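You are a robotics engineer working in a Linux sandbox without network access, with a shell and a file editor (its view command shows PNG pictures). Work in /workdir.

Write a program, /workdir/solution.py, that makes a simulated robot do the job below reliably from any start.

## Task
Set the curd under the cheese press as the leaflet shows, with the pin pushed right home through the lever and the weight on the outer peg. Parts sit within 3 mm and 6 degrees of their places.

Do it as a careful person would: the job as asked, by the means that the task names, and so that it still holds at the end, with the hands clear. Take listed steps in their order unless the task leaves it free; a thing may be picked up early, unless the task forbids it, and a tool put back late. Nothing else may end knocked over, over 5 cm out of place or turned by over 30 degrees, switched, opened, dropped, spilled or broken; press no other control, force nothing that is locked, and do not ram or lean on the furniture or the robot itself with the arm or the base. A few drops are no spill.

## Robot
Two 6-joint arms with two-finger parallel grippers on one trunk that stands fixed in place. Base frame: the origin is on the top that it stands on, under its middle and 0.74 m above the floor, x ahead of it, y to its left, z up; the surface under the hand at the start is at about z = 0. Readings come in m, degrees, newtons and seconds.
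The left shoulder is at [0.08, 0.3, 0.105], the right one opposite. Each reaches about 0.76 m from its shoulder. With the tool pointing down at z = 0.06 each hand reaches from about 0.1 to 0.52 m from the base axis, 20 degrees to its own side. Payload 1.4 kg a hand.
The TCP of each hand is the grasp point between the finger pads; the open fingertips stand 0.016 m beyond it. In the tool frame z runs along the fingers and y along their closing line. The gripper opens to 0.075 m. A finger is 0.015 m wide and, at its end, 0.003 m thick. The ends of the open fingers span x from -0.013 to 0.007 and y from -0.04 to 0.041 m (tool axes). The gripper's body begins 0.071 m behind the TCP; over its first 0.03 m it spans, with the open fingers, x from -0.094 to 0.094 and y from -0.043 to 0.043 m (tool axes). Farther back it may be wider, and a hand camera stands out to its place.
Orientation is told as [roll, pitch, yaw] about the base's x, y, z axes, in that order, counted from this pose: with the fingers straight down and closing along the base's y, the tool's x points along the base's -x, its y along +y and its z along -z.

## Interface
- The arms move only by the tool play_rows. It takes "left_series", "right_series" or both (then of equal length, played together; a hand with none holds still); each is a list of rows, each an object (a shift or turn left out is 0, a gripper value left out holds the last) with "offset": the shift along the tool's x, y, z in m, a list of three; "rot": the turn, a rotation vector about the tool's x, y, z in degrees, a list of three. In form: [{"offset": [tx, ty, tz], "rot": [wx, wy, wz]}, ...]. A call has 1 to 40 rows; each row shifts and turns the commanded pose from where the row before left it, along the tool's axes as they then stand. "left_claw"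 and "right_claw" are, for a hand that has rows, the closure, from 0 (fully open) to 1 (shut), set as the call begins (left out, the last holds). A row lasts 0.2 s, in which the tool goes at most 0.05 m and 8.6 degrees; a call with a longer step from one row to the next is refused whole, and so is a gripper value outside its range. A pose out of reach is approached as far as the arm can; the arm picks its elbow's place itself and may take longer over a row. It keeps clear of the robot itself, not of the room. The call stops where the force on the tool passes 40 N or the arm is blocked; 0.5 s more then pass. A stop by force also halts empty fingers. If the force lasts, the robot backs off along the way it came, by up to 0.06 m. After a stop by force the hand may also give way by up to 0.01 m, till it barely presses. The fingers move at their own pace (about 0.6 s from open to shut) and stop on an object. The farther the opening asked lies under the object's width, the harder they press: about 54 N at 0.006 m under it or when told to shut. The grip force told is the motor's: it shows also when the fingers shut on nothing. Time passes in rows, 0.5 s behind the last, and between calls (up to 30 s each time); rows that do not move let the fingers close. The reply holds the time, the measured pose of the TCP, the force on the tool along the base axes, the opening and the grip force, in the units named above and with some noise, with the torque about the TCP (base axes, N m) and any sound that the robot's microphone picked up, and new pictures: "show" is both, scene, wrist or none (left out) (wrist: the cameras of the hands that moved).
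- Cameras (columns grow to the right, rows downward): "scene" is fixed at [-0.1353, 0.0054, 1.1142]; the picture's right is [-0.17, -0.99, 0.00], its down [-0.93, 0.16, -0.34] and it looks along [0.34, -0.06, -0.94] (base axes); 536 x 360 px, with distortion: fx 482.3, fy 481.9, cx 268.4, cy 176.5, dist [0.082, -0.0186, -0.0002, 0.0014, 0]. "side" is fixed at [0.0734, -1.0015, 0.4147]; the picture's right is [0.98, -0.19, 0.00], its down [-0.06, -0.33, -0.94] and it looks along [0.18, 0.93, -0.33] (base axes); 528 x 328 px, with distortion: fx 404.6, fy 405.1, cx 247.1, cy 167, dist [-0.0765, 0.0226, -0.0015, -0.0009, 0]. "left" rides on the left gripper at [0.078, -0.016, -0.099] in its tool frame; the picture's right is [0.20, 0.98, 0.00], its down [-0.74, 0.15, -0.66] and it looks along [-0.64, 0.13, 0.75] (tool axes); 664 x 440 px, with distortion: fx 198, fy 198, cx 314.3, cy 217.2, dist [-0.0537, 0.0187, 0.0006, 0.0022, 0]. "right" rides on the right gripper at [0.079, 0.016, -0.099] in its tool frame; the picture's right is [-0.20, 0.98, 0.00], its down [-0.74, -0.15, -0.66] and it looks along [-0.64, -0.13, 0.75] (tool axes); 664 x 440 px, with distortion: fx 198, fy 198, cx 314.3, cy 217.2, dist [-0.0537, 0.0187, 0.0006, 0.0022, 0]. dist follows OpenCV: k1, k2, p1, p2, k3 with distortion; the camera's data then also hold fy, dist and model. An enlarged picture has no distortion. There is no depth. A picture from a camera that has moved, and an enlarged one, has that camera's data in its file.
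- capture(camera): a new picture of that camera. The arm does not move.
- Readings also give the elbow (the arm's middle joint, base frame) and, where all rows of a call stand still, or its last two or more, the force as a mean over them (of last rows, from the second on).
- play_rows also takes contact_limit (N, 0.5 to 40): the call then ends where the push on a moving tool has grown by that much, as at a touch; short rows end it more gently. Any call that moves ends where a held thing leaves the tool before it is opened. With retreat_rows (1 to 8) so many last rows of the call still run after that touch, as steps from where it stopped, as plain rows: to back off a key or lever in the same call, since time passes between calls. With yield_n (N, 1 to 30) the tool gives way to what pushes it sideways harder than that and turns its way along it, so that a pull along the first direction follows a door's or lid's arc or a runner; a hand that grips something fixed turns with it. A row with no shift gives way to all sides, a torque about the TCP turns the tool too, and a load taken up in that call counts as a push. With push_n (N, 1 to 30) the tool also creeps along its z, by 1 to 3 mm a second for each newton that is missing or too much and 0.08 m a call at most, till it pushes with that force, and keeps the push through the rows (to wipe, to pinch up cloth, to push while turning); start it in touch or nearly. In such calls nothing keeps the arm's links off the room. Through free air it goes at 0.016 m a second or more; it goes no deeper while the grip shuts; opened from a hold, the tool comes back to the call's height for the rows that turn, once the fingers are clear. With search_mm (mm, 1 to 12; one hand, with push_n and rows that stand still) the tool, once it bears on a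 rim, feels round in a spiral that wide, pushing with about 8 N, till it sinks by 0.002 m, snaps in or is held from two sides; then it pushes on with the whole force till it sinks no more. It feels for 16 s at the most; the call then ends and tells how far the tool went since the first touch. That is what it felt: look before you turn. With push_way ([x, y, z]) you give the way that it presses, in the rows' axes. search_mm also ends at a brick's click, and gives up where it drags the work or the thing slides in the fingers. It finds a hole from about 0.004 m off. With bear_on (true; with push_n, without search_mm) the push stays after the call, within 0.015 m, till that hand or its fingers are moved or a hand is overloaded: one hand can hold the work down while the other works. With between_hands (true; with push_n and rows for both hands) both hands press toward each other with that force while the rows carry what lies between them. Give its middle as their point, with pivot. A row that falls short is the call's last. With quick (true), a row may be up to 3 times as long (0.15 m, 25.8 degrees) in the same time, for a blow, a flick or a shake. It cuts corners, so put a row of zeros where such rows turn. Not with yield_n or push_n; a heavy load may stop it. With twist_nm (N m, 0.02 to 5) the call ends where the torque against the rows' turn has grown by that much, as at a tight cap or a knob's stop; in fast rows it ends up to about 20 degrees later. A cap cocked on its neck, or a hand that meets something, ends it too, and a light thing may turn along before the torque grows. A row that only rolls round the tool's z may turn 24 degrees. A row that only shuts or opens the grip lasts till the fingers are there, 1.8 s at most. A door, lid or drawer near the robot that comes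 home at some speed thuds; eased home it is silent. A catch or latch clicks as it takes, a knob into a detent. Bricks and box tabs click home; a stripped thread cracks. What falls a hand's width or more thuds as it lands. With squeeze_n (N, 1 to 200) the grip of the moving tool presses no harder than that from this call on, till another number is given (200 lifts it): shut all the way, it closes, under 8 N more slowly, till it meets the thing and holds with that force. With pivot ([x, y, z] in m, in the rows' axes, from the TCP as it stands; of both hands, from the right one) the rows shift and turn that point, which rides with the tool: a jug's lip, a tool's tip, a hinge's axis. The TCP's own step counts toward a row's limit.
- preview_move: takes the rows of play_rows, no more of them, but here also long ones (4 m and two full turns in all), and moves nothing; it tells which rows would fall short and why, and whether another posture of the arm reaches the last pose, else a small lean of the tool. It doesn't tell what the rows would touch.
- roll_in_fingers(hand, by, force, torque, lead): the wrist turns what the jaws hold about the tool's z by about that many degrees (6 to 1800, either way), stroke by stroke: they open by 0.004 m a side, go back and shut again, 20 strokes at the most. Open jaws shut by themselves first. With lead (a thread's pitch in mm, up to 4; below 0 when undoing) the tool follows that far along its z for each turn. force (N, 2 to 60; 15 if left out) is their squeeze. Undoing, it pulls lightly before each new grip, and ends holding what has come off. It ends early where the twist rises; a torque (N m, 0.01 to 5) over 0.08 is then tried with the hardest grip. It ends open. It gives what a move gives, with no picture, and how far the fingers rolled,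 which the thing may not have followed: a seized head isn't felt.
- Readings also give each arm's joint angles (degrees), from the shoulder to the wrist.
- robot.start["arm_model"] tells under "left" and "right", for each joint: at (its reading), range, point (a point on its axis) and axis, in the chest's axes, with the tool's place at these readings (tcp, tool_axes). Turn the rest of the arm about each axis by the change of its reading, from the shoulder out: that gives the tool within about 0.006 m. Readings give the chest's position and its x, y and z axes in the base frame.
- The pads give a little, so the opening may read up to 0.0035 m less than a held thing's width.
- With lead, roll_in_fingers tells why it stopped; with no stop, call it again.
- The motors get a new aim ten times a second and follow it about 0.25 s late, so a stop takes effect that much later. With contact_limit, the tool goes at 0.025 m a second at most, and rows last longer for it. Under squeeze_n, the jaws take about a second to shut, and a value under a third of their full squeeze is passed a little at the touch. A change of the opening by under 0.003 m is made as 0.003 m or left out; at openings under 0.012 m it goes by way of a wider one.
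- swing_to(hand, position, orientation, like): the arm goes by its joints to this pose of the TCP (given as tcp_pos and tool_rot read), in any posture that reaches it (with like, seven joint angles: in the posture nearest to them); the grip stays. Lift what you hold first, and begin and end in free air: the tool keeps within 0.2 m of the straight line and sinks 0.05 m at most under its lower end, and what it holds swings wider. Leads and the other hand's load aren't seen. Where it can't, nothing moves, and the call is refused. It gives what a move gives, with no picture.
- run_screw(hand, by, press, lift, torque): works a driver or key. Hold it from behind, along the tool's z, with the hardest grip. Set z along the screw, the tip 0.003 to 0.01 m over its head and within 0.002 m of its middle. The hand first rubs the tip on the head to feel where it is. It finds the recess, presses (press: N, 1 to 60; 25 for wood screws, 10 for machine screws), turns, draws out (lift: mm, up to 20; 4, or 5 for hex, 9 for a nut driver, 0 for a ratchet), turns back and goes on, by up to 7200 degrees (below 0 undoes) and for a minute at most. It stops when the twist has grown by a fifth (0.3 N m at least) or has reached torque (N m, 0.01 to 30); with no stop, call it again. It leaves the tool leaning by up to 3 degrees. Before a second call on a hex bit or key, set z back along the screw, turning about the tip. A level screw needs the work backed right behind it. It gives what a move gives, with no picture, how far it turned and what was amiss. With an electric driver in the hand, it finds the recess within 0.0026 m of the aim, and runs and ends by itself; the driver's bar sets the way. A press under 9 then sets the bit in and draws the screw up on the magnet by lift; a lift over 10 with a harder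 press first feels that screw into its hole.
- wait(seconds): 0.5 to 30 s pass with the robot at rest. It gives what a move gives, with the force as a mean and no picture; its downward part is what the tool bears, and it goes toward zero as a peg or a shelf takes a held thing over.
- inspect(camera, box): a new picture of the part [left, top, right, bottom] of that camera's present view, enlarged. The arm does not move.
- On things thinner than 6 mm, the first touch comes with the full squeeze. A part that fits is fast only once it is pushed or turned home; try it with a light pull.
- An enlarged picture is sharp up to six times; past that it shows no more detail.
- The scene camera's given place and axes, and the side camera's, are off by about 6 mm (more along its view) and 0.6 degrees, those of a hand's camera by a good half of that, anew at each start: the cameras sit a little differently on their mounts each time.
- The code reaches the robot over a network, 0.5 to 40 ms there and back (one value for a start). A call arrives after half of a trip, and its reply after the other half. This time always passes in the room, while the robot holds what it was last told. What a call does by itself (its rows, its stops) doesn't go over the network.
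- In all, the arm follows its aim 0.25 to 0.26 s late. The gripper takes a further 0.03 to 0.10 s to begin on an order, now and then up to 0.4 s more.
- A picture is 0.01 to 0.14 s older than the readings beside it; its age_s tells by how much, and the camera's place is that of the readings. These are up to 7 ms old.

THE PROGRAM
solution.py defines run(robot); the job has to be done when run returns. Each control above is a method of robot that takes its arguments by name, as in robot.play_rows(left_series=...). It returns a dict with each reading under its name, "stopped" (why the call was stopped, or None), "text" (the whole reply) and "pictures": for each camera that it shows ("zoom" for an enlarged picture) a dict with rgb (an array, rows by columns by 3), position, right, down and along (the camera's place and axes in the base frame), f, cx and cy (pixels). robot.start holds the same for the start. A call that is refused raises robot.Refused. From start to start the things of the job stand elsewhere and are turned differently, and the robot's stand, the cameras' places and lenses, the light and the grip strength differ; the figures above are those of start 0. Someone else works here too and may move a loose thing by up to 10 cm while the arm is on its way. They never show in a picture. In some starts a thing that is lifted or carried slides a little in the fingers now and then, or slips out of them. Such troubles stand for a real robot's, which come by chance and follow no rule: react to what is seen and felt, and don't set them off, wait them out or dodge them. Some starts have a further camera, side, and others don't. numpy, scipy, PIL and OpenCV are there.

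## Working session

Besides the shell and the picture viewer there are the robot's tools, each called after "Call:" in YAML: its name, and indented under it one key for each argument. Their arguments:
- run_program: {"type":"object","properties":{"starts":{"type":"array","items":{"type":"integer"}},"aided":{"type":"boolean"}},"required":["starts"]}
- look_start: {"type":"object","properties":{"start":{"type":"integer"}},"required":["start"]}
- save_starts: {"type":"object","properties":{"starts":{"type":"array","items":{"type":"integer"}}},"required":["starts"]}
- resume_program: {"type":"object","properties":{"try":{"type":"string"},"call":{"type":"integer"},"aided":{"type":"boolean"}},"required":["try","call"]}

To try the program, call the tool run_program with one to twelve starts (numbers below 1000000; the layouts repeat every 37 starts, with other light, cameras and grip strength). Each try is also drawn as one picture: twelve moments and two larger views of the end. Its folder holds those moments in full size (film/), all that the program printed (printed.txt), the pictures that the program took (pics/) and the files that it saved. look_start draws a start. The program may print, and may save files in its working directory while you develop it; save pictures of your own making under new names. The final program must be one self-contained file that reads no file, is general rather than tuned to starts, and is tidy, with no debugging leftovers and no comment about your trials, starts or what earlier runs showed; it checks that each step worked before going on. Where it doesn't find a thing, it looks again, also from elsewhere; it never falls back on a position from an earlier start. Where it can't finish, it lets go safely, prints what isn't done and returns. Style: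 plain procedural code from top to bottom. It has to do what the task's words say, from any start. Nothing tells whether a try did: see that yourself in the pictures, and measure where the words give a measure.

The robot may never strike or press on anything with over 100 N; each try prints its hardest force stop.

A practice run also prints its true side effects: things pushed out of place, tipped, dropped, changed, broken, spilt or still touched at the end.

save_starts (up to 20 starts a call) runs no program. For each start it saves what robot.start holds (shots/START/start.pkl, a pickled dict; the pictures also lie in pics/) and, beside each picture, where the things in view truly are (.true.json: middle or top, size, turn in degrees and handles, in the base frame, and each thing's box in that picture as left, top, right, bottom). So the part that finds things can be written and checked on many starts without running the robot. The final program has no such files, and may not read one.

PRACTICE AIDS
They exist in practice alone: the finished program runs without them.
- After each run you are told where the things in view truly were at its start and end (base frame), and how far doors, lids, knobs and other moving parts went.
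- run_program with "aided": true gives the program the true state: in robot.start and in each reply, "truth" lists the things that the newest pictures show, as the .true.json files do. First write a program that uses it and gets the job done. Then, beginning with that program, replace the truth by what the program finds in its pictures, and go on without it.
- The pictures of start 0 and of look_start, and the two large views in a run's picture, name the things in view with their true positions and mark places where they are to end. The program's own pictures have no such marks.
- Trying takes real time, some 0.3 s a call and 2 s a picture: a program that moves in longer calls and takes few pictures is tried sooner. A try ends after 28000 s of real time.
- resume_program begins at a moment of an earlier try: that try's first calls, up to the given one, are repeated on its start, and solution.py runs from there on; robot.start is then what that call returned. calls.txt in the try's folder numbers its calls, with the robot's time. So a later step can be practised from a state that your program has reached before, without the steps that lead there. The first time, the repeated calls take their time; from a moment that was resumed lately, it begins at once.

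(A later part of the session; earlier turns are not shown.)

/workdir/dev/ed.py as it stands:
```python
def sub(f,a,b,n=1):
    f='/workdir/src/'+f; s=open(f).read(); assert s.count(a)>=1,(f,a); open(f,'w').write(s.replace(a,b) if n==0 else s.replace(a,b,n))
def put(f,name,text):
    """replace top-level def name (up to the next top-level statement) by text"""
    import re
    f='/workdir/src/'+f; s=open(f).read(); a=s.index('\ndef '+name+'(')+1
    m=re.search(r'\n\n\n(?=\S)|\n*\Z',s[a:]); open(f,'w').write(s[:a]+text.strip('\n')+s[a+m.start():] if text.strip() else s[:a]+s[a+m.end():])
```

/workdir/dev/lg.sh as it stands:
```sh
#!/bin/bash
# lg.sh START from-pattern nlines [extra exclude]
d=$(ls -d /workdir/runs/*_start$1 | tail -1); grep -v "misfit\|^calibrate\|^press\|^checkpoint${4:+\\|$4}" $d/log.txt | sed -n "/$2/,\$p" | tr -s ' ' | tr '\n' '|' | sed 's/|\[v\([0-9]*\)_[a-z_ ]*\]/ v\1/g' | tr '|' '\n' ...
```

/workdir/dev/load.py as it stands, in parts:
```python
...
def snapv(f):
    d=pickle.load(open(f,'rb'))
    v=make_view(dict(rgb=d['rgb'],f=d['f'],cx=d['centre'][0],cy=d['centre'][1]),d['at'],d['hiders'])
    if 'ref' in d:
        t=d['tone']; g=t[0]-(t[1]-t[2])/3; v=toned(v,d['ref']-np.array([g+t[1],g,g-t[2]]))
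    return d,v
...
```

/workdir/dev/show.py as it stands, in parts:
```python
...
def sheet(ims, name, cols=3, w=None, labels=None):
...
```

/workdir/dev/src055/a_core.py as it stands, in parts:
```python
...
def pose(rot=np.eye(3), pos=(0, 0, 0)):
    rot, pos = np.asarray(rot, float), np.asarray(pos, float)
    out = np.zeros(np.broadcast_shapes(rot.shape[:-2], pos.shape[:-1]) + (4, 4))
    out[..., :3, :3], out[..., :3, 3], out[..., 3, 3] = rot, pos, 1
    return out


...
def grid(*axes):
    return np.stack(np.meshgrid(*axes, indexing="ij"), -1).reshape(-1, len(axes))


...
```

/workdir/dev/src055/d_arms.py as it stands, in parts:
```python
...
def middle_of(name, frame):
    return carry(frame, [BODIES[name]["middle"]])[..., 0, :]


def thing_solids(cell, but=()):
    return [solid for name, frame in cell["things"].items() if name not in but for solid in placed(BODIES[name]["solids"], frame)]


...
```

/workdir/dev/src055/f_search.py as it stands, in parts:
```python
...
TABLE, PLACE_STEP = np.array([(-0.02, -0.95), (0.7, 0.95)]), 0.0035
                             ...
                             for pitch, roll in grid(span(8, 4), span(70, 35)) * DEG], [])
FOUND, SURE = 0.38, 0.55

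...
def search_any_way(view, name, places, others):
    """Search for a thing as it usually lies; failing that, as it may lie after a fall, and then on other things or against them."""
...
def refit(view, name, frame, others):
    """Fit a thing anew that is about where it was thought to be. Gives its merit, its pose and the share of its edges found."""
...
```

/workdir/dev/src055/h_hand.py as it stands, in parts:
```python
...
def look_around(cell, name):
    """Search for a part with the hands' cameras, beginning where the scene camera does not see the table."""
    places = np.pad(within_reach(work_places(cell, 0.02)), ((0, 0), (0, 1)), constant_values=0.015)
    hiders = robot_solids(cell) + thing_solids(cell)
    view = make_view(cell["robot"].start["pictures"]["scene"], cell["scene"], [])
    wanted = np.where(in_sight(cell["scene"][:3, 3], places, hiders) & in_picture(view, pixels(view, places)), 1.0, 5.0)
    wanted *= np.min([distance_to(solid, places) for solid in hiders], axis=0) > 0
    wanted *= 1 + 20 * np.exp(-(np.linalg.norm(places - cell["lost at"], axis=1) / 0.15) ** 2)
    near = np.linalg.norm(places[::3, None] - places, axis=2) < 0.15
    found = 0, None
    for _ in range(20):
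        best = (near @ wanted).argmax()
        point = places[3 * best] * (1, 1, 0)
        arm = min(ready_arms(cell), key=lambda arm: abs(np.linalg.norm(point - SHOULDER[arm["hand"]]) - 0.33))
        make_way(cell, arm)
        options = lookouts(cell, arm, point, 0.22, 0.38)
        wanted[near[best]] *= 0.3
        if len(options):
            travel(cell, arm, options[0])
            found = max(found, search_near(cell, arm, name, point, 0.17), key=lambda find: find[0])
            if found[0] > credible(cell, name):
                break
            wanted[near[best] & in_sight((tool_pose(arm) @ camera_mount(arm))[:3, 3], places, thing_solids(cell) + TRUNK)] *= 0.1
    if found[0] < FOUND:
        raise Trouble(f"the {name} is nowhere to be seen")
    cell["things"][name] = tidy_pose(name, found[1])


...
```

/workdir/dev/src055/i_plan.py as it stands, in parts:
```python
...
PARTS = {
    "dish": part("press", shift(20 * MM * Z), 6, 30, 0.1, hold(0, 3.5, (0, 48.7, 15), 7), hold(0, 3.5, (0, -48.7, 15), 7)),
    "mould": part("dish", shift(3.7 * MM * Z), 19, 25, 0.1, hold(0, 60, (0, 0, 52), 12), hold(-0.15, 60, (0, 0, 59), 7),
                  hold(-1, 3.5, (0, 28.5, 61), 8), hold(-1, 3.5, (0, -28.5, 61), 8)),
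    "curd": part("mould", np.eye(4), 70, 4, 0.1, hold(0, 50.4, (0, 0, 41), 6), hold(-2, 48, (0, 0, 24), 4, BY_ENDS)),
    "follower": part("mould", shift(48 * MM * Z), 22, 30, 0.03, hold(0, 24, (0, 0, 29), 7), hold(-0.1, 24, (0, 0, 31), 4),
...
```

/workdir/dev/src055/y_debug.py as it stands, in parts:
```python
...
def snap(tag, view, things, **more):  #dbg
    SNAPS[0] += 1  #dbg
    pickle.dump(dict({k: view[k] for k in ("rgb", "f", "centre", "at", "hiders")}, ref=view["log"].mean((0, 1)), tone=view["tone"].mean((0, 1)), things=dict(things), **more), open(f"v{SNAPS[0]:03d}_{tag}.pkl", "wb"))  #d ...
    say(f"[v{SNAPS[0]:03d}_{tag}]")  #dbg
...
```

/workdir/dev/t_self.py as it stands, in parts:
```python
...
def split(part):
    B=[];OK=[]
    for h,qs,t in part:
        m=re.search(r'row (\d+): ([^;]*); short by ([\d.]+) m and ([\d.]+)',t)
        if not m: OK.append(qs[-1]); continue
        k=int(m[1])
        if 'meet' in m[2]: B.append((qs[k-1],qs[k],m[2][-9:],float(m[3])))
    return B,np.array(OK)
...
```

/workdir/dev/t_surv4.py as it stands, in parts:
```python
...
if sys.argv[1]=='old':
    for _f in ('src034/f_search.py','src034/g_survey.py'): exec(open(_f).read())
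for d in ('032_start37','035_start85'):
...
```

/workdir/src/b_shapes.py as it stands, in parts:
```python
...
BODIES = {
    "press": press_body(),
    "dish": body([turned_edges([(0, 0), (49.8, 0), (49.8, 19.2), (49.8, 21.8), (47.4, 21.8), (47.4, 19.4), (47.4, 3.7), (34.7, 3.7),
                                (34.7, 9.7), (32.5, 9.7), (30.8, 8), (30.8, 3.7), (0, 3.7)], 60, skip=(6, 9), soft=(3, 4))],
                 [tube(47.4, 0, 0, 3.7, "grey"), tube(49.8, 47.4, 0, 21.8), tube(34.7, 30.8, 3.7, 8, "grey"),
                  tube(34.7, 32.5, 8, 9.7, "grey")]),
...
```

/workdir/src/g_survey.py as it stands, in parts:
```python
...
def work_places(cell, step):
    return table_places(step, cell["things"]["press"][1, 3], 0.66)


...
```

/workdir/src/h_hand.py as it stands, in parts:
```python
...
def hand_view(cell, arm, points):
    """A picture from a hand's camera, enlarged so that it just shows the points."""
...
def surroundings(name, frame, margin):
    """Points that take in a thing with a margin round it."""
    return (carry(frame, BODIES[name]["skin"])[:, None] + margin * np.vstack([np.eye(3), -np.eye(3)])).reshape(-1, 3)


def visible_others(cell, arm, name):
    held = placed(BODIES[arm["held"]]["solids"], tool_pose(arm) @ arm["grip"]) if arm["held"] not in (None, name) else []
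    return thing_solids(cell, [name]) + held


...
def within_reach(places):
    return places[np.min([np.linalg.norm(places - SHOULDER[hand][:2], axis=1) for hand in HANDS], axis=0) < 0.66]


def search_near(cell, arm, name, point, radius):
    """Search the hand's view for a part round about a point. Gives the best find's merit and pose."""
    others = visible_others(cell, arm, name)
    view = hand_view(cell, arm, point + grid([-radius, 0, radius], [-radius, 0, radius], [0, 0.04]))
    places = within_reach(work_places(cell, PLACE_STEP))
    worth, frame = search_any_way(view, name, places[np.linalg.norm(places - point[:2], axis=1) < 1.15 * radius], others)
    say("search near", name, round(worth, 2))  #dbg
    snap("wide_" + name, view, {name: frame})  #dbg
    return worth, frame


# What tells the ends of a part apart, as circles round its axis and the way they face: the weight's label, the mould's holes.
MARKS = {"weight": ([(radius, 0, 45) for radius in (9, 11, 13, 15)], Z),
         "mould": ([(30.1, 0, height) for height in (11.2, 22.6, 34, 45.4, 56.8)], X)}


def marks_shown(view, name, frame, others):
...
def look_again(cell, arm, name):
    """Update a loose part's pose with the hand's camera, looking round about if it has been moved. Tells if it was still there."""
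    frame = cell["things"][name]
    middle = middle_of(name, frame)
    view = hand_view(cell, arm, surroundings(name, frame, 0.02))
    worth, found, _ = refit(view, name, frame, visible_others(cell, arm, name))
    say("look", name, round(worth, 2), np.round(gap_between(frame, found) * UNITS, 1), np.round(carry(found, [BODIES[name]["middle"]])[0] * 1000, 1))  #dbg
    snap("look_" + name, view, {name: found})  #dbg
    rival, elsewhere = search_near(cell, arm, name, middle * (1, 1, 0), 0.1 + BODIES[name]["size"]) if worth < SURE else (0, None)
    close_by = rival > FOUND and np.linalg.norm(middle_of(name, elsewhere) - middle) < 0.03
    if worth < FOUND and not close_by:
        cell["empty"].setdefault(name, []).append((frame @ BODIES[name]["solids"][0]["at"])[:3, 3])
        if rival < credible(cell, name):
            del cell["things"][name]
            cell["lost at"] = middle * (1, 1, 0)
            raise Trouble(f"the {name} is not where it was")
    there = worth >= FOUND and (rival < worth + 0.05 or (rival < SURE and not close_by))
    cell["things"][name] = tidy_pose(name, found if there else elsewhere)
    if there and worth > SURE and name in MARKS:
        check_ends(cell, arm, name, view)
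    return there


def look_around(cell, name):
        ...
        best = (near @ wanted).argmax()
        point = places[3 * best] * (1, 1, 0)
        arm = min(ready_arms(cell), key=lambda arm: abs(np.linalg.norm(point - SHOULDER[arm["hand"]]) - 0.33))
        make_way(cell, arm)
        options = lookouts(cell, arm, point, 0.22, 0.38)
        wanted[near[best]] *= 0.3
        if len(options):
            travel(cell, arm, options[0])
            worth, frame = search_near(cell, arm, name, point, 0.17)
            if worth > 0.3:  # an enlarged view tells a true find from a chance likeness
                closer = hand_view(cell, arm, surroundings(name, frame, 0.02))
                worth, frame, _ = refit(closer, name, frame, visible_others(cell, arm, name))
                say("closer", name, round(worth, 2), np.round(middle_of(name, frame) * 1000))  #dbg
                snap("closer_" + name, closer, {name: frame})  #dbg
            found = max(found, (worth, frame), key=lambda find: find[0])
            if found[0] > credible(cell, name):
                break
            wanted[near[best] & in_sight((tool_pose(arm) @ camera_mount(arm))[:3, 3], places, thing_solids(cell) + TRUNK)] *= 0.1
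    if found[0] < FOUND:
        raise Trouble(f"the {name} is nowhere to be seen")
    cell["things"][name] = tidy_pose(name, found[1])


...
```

View /workdir/pics/a.png

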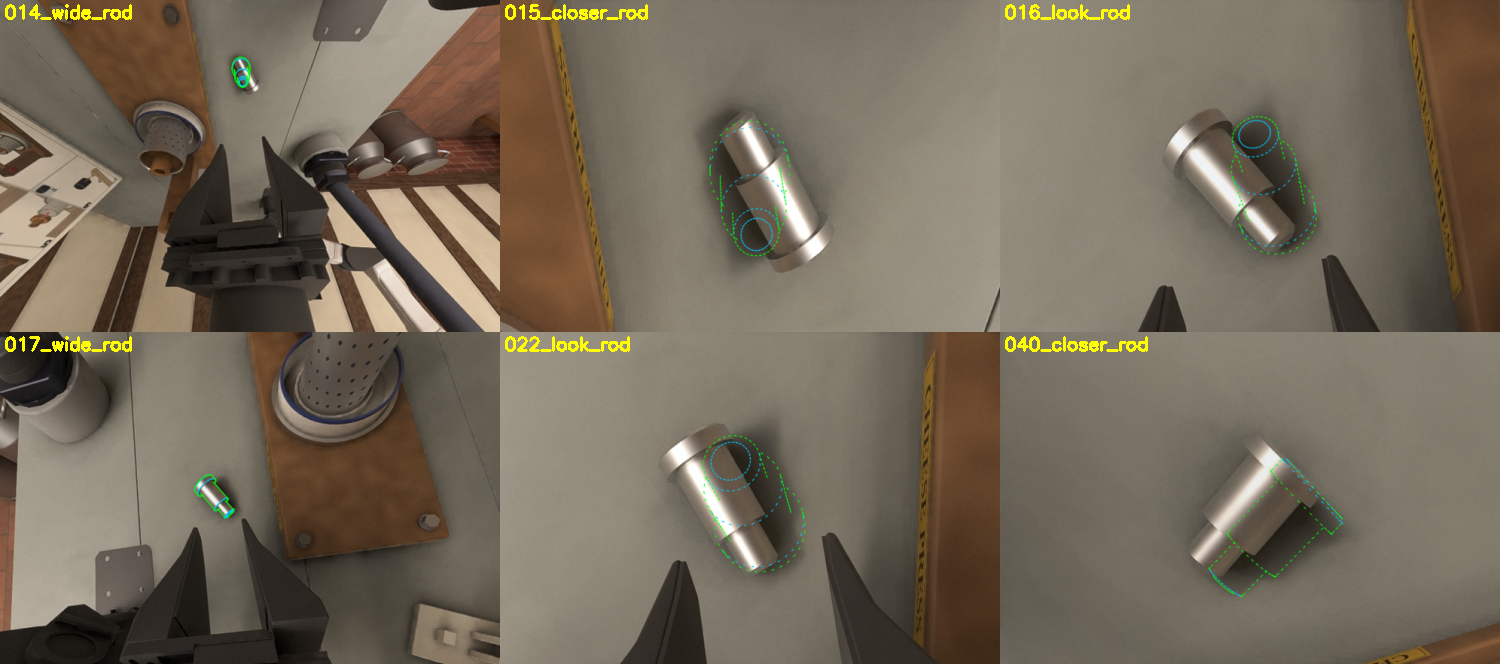

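```bash
cd /workdir/dev; export OMP_NUM_THREADS=1 OPENBLAS_NUM_THREADS=1; grep -n "def edge_match" -A22 ../src/c_vision.py;  grep -n "def fit_pose" -A45 ../src/c_vision.py; cat > t_rod2.py <<'E'
from load import *
say=lambda *a:0
C=pickle.load(open('/workdir/runs/055_start197/cp277_rod.pkl','rb')); others=thing_solids(C,['rod'])
fs=[glob.glob(f'/workdir/runs/056_start197/v{k}_*')[0] for k in '015 016 018 020 022 025 040 042 043 044 011 013 038 001'.split()]
ims=[]
for f in fs[int(sys.argv[1])::2]:
    D,v=snapv(f); fr=D['things']['rod']; m=middle_of('rod',fr); t0=time.time()
    pl=work_places(C,PLACE_STEP); pl=pl[np.linalg.norm(pl-m[:2],axis=1)<0.035]
    w,g=search_any_way(v,'rod',pl,others)
    w2,g2,_=refit(v,'rod',g,others) if w else (0,g,0)
    print(f[-20:],round(refit(v,'rod',fr,others)[0],2),round(w,2),round(w2,2),np.round(middle_of('rod',g2)*1000) if w else 0,np.round(g2[:3,2],2) if w else 0,round(time.time()-t0),flush=True)
E
python t_rod2.py 0 > /tmp/a0 & python t_rod2.py 1 > /tmp/a1; wait; sort /tmp/a0 /tmp/a1
```

```text
99:def edge_match(view, pixel, normal, blur):
100-    field = sample(edge_field(view, float(np.round(np.clip(blur, 1, 12)))), pixel)
101-    value = field[..., 0] * (normal[:, 0] ** 2 - normal[:, 1] ** 2) + field[..., 1] * 2 * normal[:, 0] * normal[:, 1]
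102-    return np.minimum(value, 1) * in_picture(view, pixel)
103-
104-
105-def nearest_edges(view, pixel, normal, reach):
106-    """Offset to the best edge within reach along each normal, and how clear that edge is."""
107-    step = max(1, round(reach / 8))
108-    count = int(np.ceil(reach / step)) + 1
109-    if ("soft", step) not in view["cache"]:
110-        view["cache"]["soft", step] = cv2.GaussianBlur(view["log"], (0, 0), 0.7 * step)
111-    offsets = np.arange(-count - 1, count + 2)
112-    line = pixel[:, None] + step * offsets[:, None] * normal[:, None]
113-    beside = step * normal[:, None, ::-1] * (1, -1)
114-    profile = sum(sample(view["cache"]["soft", step], line + k * beside) for k in (-2, 0, 2)) / 3
115-    change = profile[:, 2:] - profile[:, :-2]
116-    light = change.mean(2)
117-    strength = np.sqrt(light ** 2 + 4 * ((change - light[..., None]) ** 2).sum(2))
118-    before, here, after = strength[:, :-2], strength[:, 1:-1], strength[:, 2:]
119-    offsets = offsets[2:-2]
120-    merit = ((here >= before) & (here > after)) * here / (here + 0.15) * np.exp(-0.5 * (offsets / (0.6 * count)) ** 2)
121-    best = np.arange(len(pixel)), merit.argmax(1)
127:def fit_pose(shape, frame, view, others, prior, reaches):
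128-    """Pull a shape onto the edges in a view, seeking them within ever shorter reaches (mm). The prior is a pose and its covariance.
129-
130-    Gives the pose, what the edges alone tell of it (an information matrix), and the share of edges found.
131-    """
132-    stiff = np.linalg.inv(prior[1])
133-    for reach in np.array(reaches) * MM:
134-        points, pixel, normal, weight = outline(view, shape, frame, others)
135-        if len(points) < 8:
136-            return frame, np.zeros((6, 6)), 0
137-        sizes, (offset, clear) = pixel_sizes(view, points), np.zeros((2, len(points)))
138-        for size in np.unique(sizes):
139-            band = sizes == size
140-            offset[band], clear[band] = nearest_edges(view, pixel[band], normal[band], max(reach / size, 2))
141-        local, aim, noise = carry(inverse(frame), points), (pixel * normal).sum(1) + offset, np.maximum(0.6, reach / sizes / 2.5)
142-        for _ in range(3):
143-            points = carry(frame, local)
144-            error = (pixels(view, points) * normal).sum(1) - aim
145-            eye = (points - view["at"][:3, 3]) @ view["at"][:3, :3]
146-            slope = view["f"] / eye[:, 2:] * np.c_[normal, -(normal * eye[:, :2]).sum(1) / eye[:, 2]] @ view["at"][:3, :3].T
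147-            rows = np.c_[slope, np.cross(points - frame[:3, 3], slope)]
148-            trust = weight * clear / (1 + (error / noise) ** 2) ** 2 / noise ** 2 / 5
149-            told = rows.T @ (trust[:, None] * rows)
150-            frame = nudged(frame, -np.linalg.solve(told + stiff, rows.T @ (trust * error) + stiff @ gap_between(prior[0], frame)))
151-    found = (clear > 0.1) & (abs(error) < np.maximum(1, 0.35 * MM / sizes))
152-    return frame, told, weight @ found / max(weight.sum(), 20)
153-
154-
155-def plan_view(tiles, at, hiders):
156-    """Join a camera's enlarged pictures into one that looks straight down at the table, a millimetre a pixel."""
157-    eye, rows, columns = at[:3, 3], 900, 2000
158-    plan = pose(np.array([-Y, -X, -Z]).T, eye)
159-    picture = dict(f=eye[2] / MM, cx=columns / 2 - eye[1] / MM, cy=rows - 100 - eye[0] / MM)
160-    lens = np.array([[picture["f"], 0, picture["cx"]], [0, picture["f"], picture["cy"]], [0, 0, 1]])
161-    total, weight = np.zeros((rows, columns, 3), np.float32), np.full((rows, columns), 1e-6, np.float32)
162-    for tile in tiles:
163-        warp = lens @ plan[:3, :3].T @ at[:3, :3] @ np.linalg.inv([[tile["f"], 0, tile["cx"]], [0, tile["f"], tile["cy"]], [0, 0, 1]])
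164-        inside = cv2.distanceTransform(np.pad(np.ones(np.subtract(tile["rgb"].shape[:2], 4), np.uint8), 2), cv2.DIST_L1, 3)
165-        share = cv2.warpPerspective(inside, warp, (columns, rows))
166-        total += share[..., None] * cv2.warpPerspective(tile["rgb"], warp, (columns, rows), flags=cv2.INTER_CUBIC)
167-        weight += share
168-    total /= weight[..., None]
169-    picture["rgb"] = cv2.convertScaleAbs(total)
170-    return dict(make_view(picture, plan, hiders), covered=np.pad(weight[1:-1, 1:-1] > 3, 1).astype(np.uint8))
171-
172-
  leaning rod 0 0.3
  leaning rod 0 0.36
  leaning rod 0.19 0.34
  leaning rod 0.24 0.32
  leaning rod 0.28 0.0
  leaning rod 0.44 0.24
/v011_closer_rod.pkl 0.38 0.34 0.38 [540. -88.  56.] [-0.49 -0.11 -0.87] 4
/v013_closer_rod.pkl 0.38 0.36 0.4 [329. -14.  64.] [-0.79 -0.58  0.19] 3
/v015_closer_rod.pkl 0.51 0.59 0.66 [ 175. -166.   10.] [-0.54  0.83  0.11] 1
/v038_closer_rod.pkl 0.36 0.3 0.37 [333. -73.  47.] [ 0.04 -0.86  0.51] 4
/v040_closer_rod.pkl 0.43 0.44 0.45 [ 184. -162.   10.] [-0.44  0.89  0.11] 3
/v042_closer_rod.pkl 0.77 0.7 0.77 [ 175. -166.   10.] [-0.54  0.83  0.12] 1
97/v001_look_rod.pkl 0.27 0.32 0.41 [ 431. -336.   24.] [ 0.55 -0.05 -0.83] 5
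97/v016_look_rod.pkl 0.51 0.69 0.74 [ 176. -167.   11.] [-0.53  0.84  0.12] 1
97/v018_look_rod.pkl 0.53 0.59 0.65 [ 175. -166.   11.] [-0.54  0.83  0.12] 1
97/v020_look_rod.pkl 0.54 0.63 0.69 [ 175. -167.   11.] [-0.54  0.84  0.12] 1
97/v022_look_rod.pkl 0.56 0.65 0.72 [ 175. -166.   11.] [-0.54  0.83  0.12] 1
97/v025_look_rod.pkl 0.58 0.62 0.69 [ 175. -166.   10.] [-0.54  0.83  0.13] 1
97/v043_look_rod.pkl 0.62 0.54 0.61 [ 175. -167.   10.] [-0.54  0.83  0.14] 1
97/v044_look_rod.pkl 0.58 0.28 0.28 [ 176. -165.   23.] [-0.  0.  1.] 2
```

```bash
cd /workdir; for p in dish mould curd follower rod lever pin weight; do echo -n "$p: "; cat runs/05[0125]_start*/log.txt | grep "^look $p" | awk '{n++; if ($3<0.55) a++; else if ($3<0.62) b++; else if ($3<0.7) c++} END {print n, a+0, b+0, c+0}'; done; cd dev; python - <<'E'
from ed import *
put('h_hand.py','search_near','''def search_near(cell, arm, name, point, radius):
    """Search the hand's view for a part round about a point. Gives the best find's merit and pose."""
    others, places = visible_others(cell, arm, name), within_reach(work_places(cell, PLACE_STEP))
    view = hand_view(cell, arm, point + grid([-radius, 0, radius], [-radius, 0, radius], [0, 0.04]))
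    worth, frame = search_any_way(view, name, places[np.linalg.norm(places - point[:2], axis=1) < 1.15 * radius], others)
    say("search near", name, round(worth, 2))  #dbg
    snap("wide_" + name, view, {name: frame})  #dbg
    if 0.3 < worth < BEYOND_DOUBT:  # an enlarged view tells a true find from a chance likeness
        view = hand_view(cell, arm, surroundings(name, frame, 0.025))
        nearby = np.linalg.norm(places - middle_of(name, frame)[:2], axis=1) < 0.01 + BODIES[name]["size"]
        starts = frame, search_any_way(view, name, places[nearby], others)[1]
        worth, frame, _ = max((refit(view, name, start, others) for start in starts if start is not None), key=lambda fit: fit[0])
        say("closer", name, round(worth, 2), np.round(middle_of(name, frame) * 1000))  #dbg
        snap("closer_" + name, view, {name: frame})  #dbg
    return worth, frame
''')
sub('h_hand.py','''            worth, frame = search_near(cell, arm, name, point, 0.17)
            if worth > 0.3:  # an enlarged view tells a true find from a chance likeness
                closer = hand_view(cell, arm, surroundings(name, frame, 0.02))
                worth, frame, _ = refit(closer, name, frame, visible_others(cell, arm, name))
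                say("closer", name, round(worth, 2), np.round(middle_of(name, frame) * 1000))  #dbg
                snap("closer_" + name, closer, {name: frame})  #dbg
            found = max(found, (worth, frame), key=lambda find: find[0])
''','''            found = max(found, search_near(cell, arm, name, point, 0.17), key=lambda find: find[0])
''')
sub('h_hand.py','''0.1 + BODIES[name]["size"]) if worth < SURE else (0, None)''','''0.1 + BODIES[name]["size"]) if worth < BEYOND_DOUBT else (0, None)''')
sub('f_search.py','FOUND, SURE = 0.38, 0.55','FOUND, SURE, BEYOND_DOUBT = 0.38, 0.55, 0.62')
E
grep -n '"size"' ../src/b_shapes.py; python - <<'E'
from load import *
print({n:round(BODIES[n]['size']*1000) for n in PARTS})
E
cd ..; dev/go.sh '055_start197/cp277_rod.pkl'
```

```text
dish: 108 4 0 0
mould: 99 1 0 0
curd: 111 11 0 1
follower: 107 4 0 0
rod: 122 16 0 13
lever: 217 0 6 24
pin: 155 0 2 11
weight: 117 1 0 0
{'dish': 51, 'mould': 46, 'curd': 33, 'follower': 31, 'rod': 25, 'lever': 124, 'pin': 35, 'weight': 31}
```

Call:
resume_program:
  try: "055_start197"
  call: 277
  aided: true

```text
start 197: the program ran to its end; ended at 2244 s after 450 calls; force stops 0; side effects: none; picture: runs/059_start197/film.png
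truly, at the start (base frame, m): whey dish middle [0.171, -0.1, 0.011], turned 153.0 degrees; cheese mould middle [0.322, 0.101, 0.035], turned 67.0 degrees; cheese curd middle [0.146, 0.177, 0.024], turned 56.0 degrees; wooden follower middle [0.151, -0.34, 0.018], turned -93.0 degrees; push rod middle [0.146, -0.223, 0.022], turned -96.0 degrees; press lever middle [0.456, -0.414, 0.035], turned -91.0 degrees; pivot pin middle [0.355, -0.401, 0.01], turned 43.0 degrees; iron weight middle [0.221, -0.516, 0.023], turned 12.0 degrees; pin rest middle [0.364, -0.325, 0.014], turned -112.0 degrees; lever rest middle [0.456, -0.416, 0.007], turned -91.0 degrees; curd slate middle [0.275, 0.245, 0.004], turned -90.0 degrees; rod rest middle [0.255, -0.415, 0.01], turned -90.0 degrees; leaflet middle [0.626, -0.104, 0.133], turned -82.0 degrees; ripening cheese middle [0.65, -0.465, 0.034], turned -90.0 degrees; ripening cheese middle [0.65, -0.54, 0.034], turned -90.0 degrees; ripening slats middle [0.65, -0.54, 0.007], turned -90.0 degrees
truly, at the end (base frame, m): whey dish middle [0.3, -0.085, 0.031], turned 90.0 degrees; cheese mould middle [0.3, -0.085, 0.059], turned -174.0 degrees; wooden follower middle [0.3, -0.084, 0.09], turned 147.0 degrees; push rod middle [0.176, -0.16, 0.01], turned -126.0 degrees; press lever middle [0.456, -0.414, 0.035], turned -91.0 degrees; pivot pin middle [0.355, -0.401, 0.01], turned 43.0 degrees; iron weight middle [0.221, -0.516, 0.023], turned 12.0 degrees
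Trouble: the rod is not where it was
Trouble: the rod is not where it was
Trouble: stopped in row 5 (right hand): the held thing left the tool; the commanded pose is now the measured one
Trouble: the rod cannot be taken as it lies
Trouble: the fingers did not close on the rod as they should
Trouble: the fingers did not close on the rod as they should
Trouble: the fingers did not close on the rod as they should
Trouble: the fingers did not close on the rod as they should
Trouble: the fingers did not close on the rod as they should
Trouble: the fingers did not close on the rod as they should
Trouble: the fingers did not close on the rod as they should
Trouble: the rod is not where it was
Trouble: the rod is not where it was
Trouble: the rod cannot be taken as it lies
Not done: rod, lever, pin, weight
```

```bash
cd /workdir/dev; ./lg.sh 197 "." 900 "ripening|dish|mould|curd|follower|leaflet| rest|weight|pin|press lever" | grep -v "^settle\|leaning\|^survey\|ripening\|TRUE [wcli]\|TRUE p[ir]\|TRUE rod rest" | cut -c1-125 | sed -n '5,150p'
```

```text
look rod 0.18 [-0.4 -0.9 -0.3 0.7 0.6 -0. ] [ 431.3 -334.7 22.1] v001
search near rod 0.43 v002
closer rod 0.35 [ 428. -336. 25.] v003
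TROUBLE the rod is not where it was 
placed rod False 0.25 [ 3.2 -2.5 13.8 0.2 -0.6 -0. ] v005 v006
placed rod False 0.35 [-1.9 -3.1 0.1 0.1 0.6 0. ] v007 v008
placed follower True 0.93 [-1.4 -1.2 0.5 -0.3 0.2 -0. ] v009
seated follower [0.5 1.8 0.4]
===== rod
TEXT 295 play_rows ["right hand out of reach, approached as far as the arm can: row 7 (row 7: the arm can't take that pose fr
search near rod 0.34 v011
closer rod 0.44 [542. -88. 57.] v012
choose rod [-2.81 -inf] 3.35 right [ 110. -447. 7. -29. 79. 33.]
plan right 4.85 65 [21. 30. 91. 20. -5. 10.] vetoes 0
look rod 0.37 [ 5. 2.9 -5.5 0.2 -1.9 -0. ] [547.4 -85.2 50.8] v013
search near rod 0.35 v014
closer rod 0.36 [542. -86. 54.] v015
TROUBLE the rod is not where it was  v016
placed rod False 0.32 [-8.1 11.8 14.7 -0.3 0. 0. ] v017 v018
placed rod False 0.16 [-11.4 -12.8 14.6 0. 10. -0. ] v019 v020
placed follower True 0.94 [-0.3 -1. 0.8 -0.1 0.2 0. ] v021
seated follower [0.8 1.1 0.2]
===== rod
search near rod 0.36 v023
closer rod 0.35 [550. -87. 54.] v024
search near rod 0.5 v025
closer rod 0.68 [ 175. -166. 10.] v026
choose rod [4.89 5.46] 6.96 right None
plan right 5.46 47 [ 71. -2. 134. 58. 8. -49.] vetoes 0
look rod 0.62 [-0.1 -1.4 0.2 0.3 0.2 0.1] [ 174.8 -167. 10.2] v027
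plan right 5.42 11 [ 71. -3. 135. 58. 7. -50.] vetoes 0
look rod 0.66 [ 0.4 -0.6 0.9 -1.1 -0.7 -0.4] [ 175.2 -167.5 10.6] v028
plan right 5.47 11 [ 71. -2. 134. 58. 8. -49.] vetoes 0
feel [ 0.5 -0.2 -1.2 0.1 0. 0.3] [-1.4 0.8 2. ]
closed rod 0.0229 [-0.2 -0.3 -0.9 0.2 -0.1 0.1]
TRUE push rod [176, -160, 10] 83
TEXT 363 play_rows ['stopped in row 5 (right hand): the held thing left the tool; the commanded pose is now the measured one'
TROUBLE stopped in row 5 (right hand): the held thing left the tool; the commanded pose is now the measured one  v029
placed follower True 0.94 [-0.6 -1.8 0.3 -0.5 0.2 -0. ] v030
seated follower [0.3 1.9 0.5]
===== rod
choose rod [-inf -inf] -inf left None
search near rod 0.36 v032
closer rod 0.3 [ 172. -407. 10.] v033
search near rod 0.43 v034
closer rod 0.41 [ 254. -402. 34.] v035
TROUBLE the rod cannot be taken as it lies 
===== rod
choose rod [-inf 5.45] 6.95 right None
plan right 5.45 21 [-27. -8. 127. 56. -3. -11.] vetoes 0
look rod 0.39 [-8.1 -6.4 6.3 0.1 0. 0.1] [ 246.3 -408.3 40.3] v036
search near rod 0.44 v037
closer rod 0.4 [ 254. -405. 32.] v038
plan right 5.08 21 [-29. -9. 127. 58. -3. -14.] vetoes 0
look rod 0.42 [-11.2 1.9 6.1 -0.1 0.3 -0.2] [ 235.2 -406.3 46.5] v039
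search near rod 0.46 v040
closer rod 0.45 [ 236. -407. 47.] v041
plan right 4.67 21 [-30. -12. 127. 60. -3. -14.] vetoes 0
look rod 0.42 [-3.3 0.7 6.5 0.2 0.5 0.1] [ 232.1 -405.6 53.1] v042
search near rod 0.38 v043
closer rod 0.39 [ 248. -399. 34.] v044
plan right 4.57 21 [-30. -12. 126. 62. -3. -15.] vetoes 0
look rod 0.43 [ 2.1 -0.5 -6.1 0. 0.1 0. ] [ 234.3 -406.1 47.1] v045
search near rod 0.35 v046
closer rod 0.42 [ 204. -510. 56.] v047
plan right 4.63 21 [-30. -11. 127. 60. -3. -14.] vetoes 0
feel [-0.4 0.8 0.1 0.1 0.1 -0.1] [-0.1 -0.8 0.7]
closed rod 0.0006 [-1. 0. 1.3 -0. -0.1 0.1]
TROUBLE the fingers did not close on the rod as they should 
===== rod
choose rod [-inf 5.01] 6.51 right None
plan right 5.01 21 [-14. -17. 134. 56. 13. -25.] vetoes 0
look rod 0.43 [-4.4 3.1 6.1 -0.1 -0.1 -0.1] [ 229.9 -402.9 53.1] v048
search near rod 0.41 v049
closer rod 0.41 [ 202. -503. 63.] v050
plan right 4.76 21 [-14. -19. 133. 58. 13. -25.] vetoes 0
look rod 0.43 [ 1. -2.3 -6.9 -0.1 0.3 -0.1] [ 230.9 -405.2 46.3] v051
search near rod 0.39 v052
closer rod 0.43 [ 204. -510. 56.] v053
plan right 4.58 57 [-14. -18. 133. 57. 13. -24.] vetoes 0
feel [ 0.6 -0.9 -0.5 -0.2 0.3 0.2] [-0.8 1.4 0.7]
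closed rod 0.0 [ 0.2 -1. 0.3 -0.3 0.1 0. ]
TROUBLE the fingers did not close on the rod as they should 
===== rod
choose rod [-inf 4.69] 6.19 right None
plan right 4.69 21 [-46. -7. 125. 63. -18. -4.] vetoes 0
look rod 0.43 [ 1.7 -3. 7.3 0.1 0.1 0. ] [ 232.7 -408.2 53.6] v054
search near rod 0.46 v055
closer rod 0.47 [ 201. -506. 65.] v056
plan right 4.34 21 [-46. -6. 123. 65. -18. -5.] vetoes 0
look rod 0.41 [ 3.3 0.2 -6.2 -0.1 0.2 -0.1] [ 236. -407.9 47.5] v057
search near rod 0.36 v058
closer rod 0.39 [ 252. -401. 31.] v059
plan right 4.27 21 [-45. -5. 124. 63. -18. -4.] vetoes 0
feel [-0.2 0.1 -0.7 0.2 0.3 -0.1] [-0.5 0.3 1.5]
closed rod 0.0 [-0.8 -0.6 -0.2 -0. 0.1 0.1]
TROUBLE the fingers did not close on the rod as they should 
===== rod
choose rod [-inf 4.61] 6.11 right None
plan right 4.61 21 [-30. -10. 126. 61. -3. -14.] vetoes 0
look rod 0.44 [-2.3 1.8 6.8 -0.3 0.2 -0.2] [ 233.9 -406. 54.3] v060
search near rod 0.41 v061
closer rod 0.43 [ 253. -404. 29.] v062
plan right 4.27 21 [-30. -11. 125. 63. -3. -13.] vetoes 0
look rod 0.43 [ 0.8 0.1 -6.3 -0.1 0.1 -0.1] [ 234.7 -405.9 48. ] v063
search near rod 0.38 v064
closer rod 0.38 [ 249. -402. 31.] v065
plan right 4.21 21 [-30. -11. 126. 61. -3. -13.] vetoes 0
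feel [-0.2 0.4 -1.4 -0.3 -0.1 -0.2] [-0.7 -0.5 1.8]
closed rod 0.0006 [-0.4 -0.3 -0.5 -0.4 -0.1 -0.3]
TROUBLE the fingers did not close on the rod as they should 
===== rod
choose rod [-inf 4.58] 6.08 right None
plan right 4.58 21 [ 1. -23. 143. 50. 29. -37.] vetoes 0
look rod 0.4 [-8.2 5.3 6.7 0. 0.1 0. ] [ 226.5 -400.6 54.7] v066
search near rod 0.35 v067
closer rod 0.4 [ 200. -496. 70.] v068
plan right 4.23 21 [ 3. -25. 143. 54. 29. -35.] vetoes 0
look rod 0.4 [ 2. -2.2 -7.1 0.3 -0.2 0.2] [ 228.5 -403. 47.5] v069
search near rod 0.4 v070
closer rod 0.4 [ 202. -501. 63.] v071
plan right 4.1 21 [ 2. -25. 144. 51. 29. -37.] vetoes 0
feel [0.9 0.9 0.1 0.1 0.1 0. ] [-1.7 1.4 -0.4]
closed rod 0.0 [ 0.7 -0.5 0.5 0.1 0.1 -0.3]
TROUBLE the fingers did not close on the rod as they should 
===== rod
choose rod [-inf 4.31] 5.81 right None
plan right 4.31 21 [-14. -18. 134. 57. 13. -24.] vetoes 0
look rod 0.41 [0.4 0.7 6.7 0.1 0.1 0. ] [ 228.8 -402.3 54.2] v072
search near rod 0.43 v073
closer rod 0.44 [ 202. -508. 58.] v074
plan right 4.04 21 [-13. -18. 132. 59. 13. -24.] vetoes 0
look rod 0.41 [ 2.2 -2.3 -7.2 -0.1 -0. -0.1] [ 231.1 -404.6 47. ] v075
search near rod 0.37 v076
closer rod 0.36 [ 248. -399. 31.] v077
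plan right 3.84 21 [-14. -17. 133. 57. 13. -24.] vetoes 0
feel [ 0.5 2.1 -1.3 0.4 -0.1 0.3] [1.5 0.6 1.8]
feel [ 0.1 -0.2 0.4 -0.1 -0.1 -0.2] [ 2.4 -0.1 1.4]
closed rod 0.0 [-0.7 -0.7 0.6 -0.3 -0. -0.2]
TROUBLE the fingers did not close on the rod as they should 
===== rod
choose rod [-inf 4.17] 5.67 right None
plan right 4.17 21 [-59. -3. 128. 63. -32. 7.] vetoes 0
look rod 0.41 [ 1.5 -6.5 7.4 0.2 0.1 0.1] [ 232.6 -411.1 54.4] v078
search near rod 0.39 v079
closer rod 0.37 [ 250. -410. 33.] v080
```

```bash
cd /workdir/dev; export OMP_NUM_THREADS=1 OPENBLAS_NUM_THREADS=1; ls ../runs/055_start197/v*survey* ../runs/059_start197/v*survey*; cat > t_chg.py <<'E'
from load import *
fs=sorted(glob.glob('/workdir/runs/055_start197/v*survey*'))+sorted(glob.glob('/workdir/runs/059_start197/v*survey*'))
V=[snapv(f)[1] for f in (fs[0],fs[1],fs[-1])]
def K(v): return np.array([[v['f'],0,v['centre'][0]],[0,v['f'],v['centre'][1]],[0,0,1]])
ims=[]
for a,b in ((0,1),(1,2)):
    H=K(V[b])@V[b]['at'][:3,:3].T@V[a]['at'][:3,:3]@np.linalg.inv(K(V[a]))
    t=cv2.warpPerspective(V[a]['tone'],H,(2000,900))
    d=cv2.GaussianBlur(V[b]['tone']-t,(0,0),1.5); d=abs(d).max(2)
    print(np.percentile(d[200:800,500:1700],[50,80,90,95]))
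    im=V[b]['rgb'].copy(); im[d>0.1]=(255,255,0); im[d>0.2]=(255,0,0); ims.append(im[:,300:1900])
sheet(ims,'a',cols=1,w=1300)
E
python t_chg.py; grep -n "def survey" -A16 ../src/g_survey.py; grep -n "def make_view" -A10 ../src/c_vision.py
```

```text
../runs/055_start197/v001_survey.pkl
../runs/055_start197/v071_survey.pkl
../runs/055_start197/v080_survey.pkl
../runs/055_start197/v097_survey.pkl
../runs/059_start197/v010_survey.pkl
../runs/059_start197/v022_survey.pkl
../runs/059_start197/v031_survey.pkl
../runs/059_start197/v090_survey.pkl
../runs/059_start197/v100_survey.pkl
[0.03 0.04 0.06 0.19]
[0.02 0.02 0.03 0.03]
104:def survey(cell):
105-    """Lean both arms back, and find all that is not yet in the press."""
106-    for arm in cell["arms"].values():
107-        park(cell, arm)
108-    view = scene_view(cell)
109-    if "press" not in cell["things"]:
110-        find_press(cell, view)
111-    find_things(cell, view, [name for name in SEARCH_ORDER if name not in cell["fitted"]])
112-    say("survey", {k: round(float(v), 2) for k, v in cell["worth"].items()})  #dbg
113-    snap("survey", view, cell["things"])  #dbg
114-
115-
8:def make_view(picture, at, hiders):
9-    rgb, focal = picture["rgb"], picture["f"]
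10-    if picture.get("dist") is not None:
11-        lens = [np.array([[focal, 0, picture["cx"]], [0, fy, picture["cy"]], [0, 0, 1]]) for fy in (picture.get("fy", focal), focal)]
12-        maps = cv2.initUndistortRectifyMap(lens[0], np.array(picture["dist"]), None, lens[1], rgb.shape[1::-1], cv2.CV_32FC1)
13-        rgb = cv2.remap(rgb, *maps, cv2.INTER_LINEAR, borderMode=cv2.BORDER_REPLICATE)
14-    return dict(rgb=rgb, log=np.log(rgb.astype(np.float32) + 12), f=focal, centre=np.array([picture["cx"], picture["cy"]]),
15-                covered=np.pad(np.ones(np.subtract(rgb.shape[:2], 6), np.uint8), 3), at=at, hiders=hiders, cache={})
16-
17-
18-def pixels(view, points):
```

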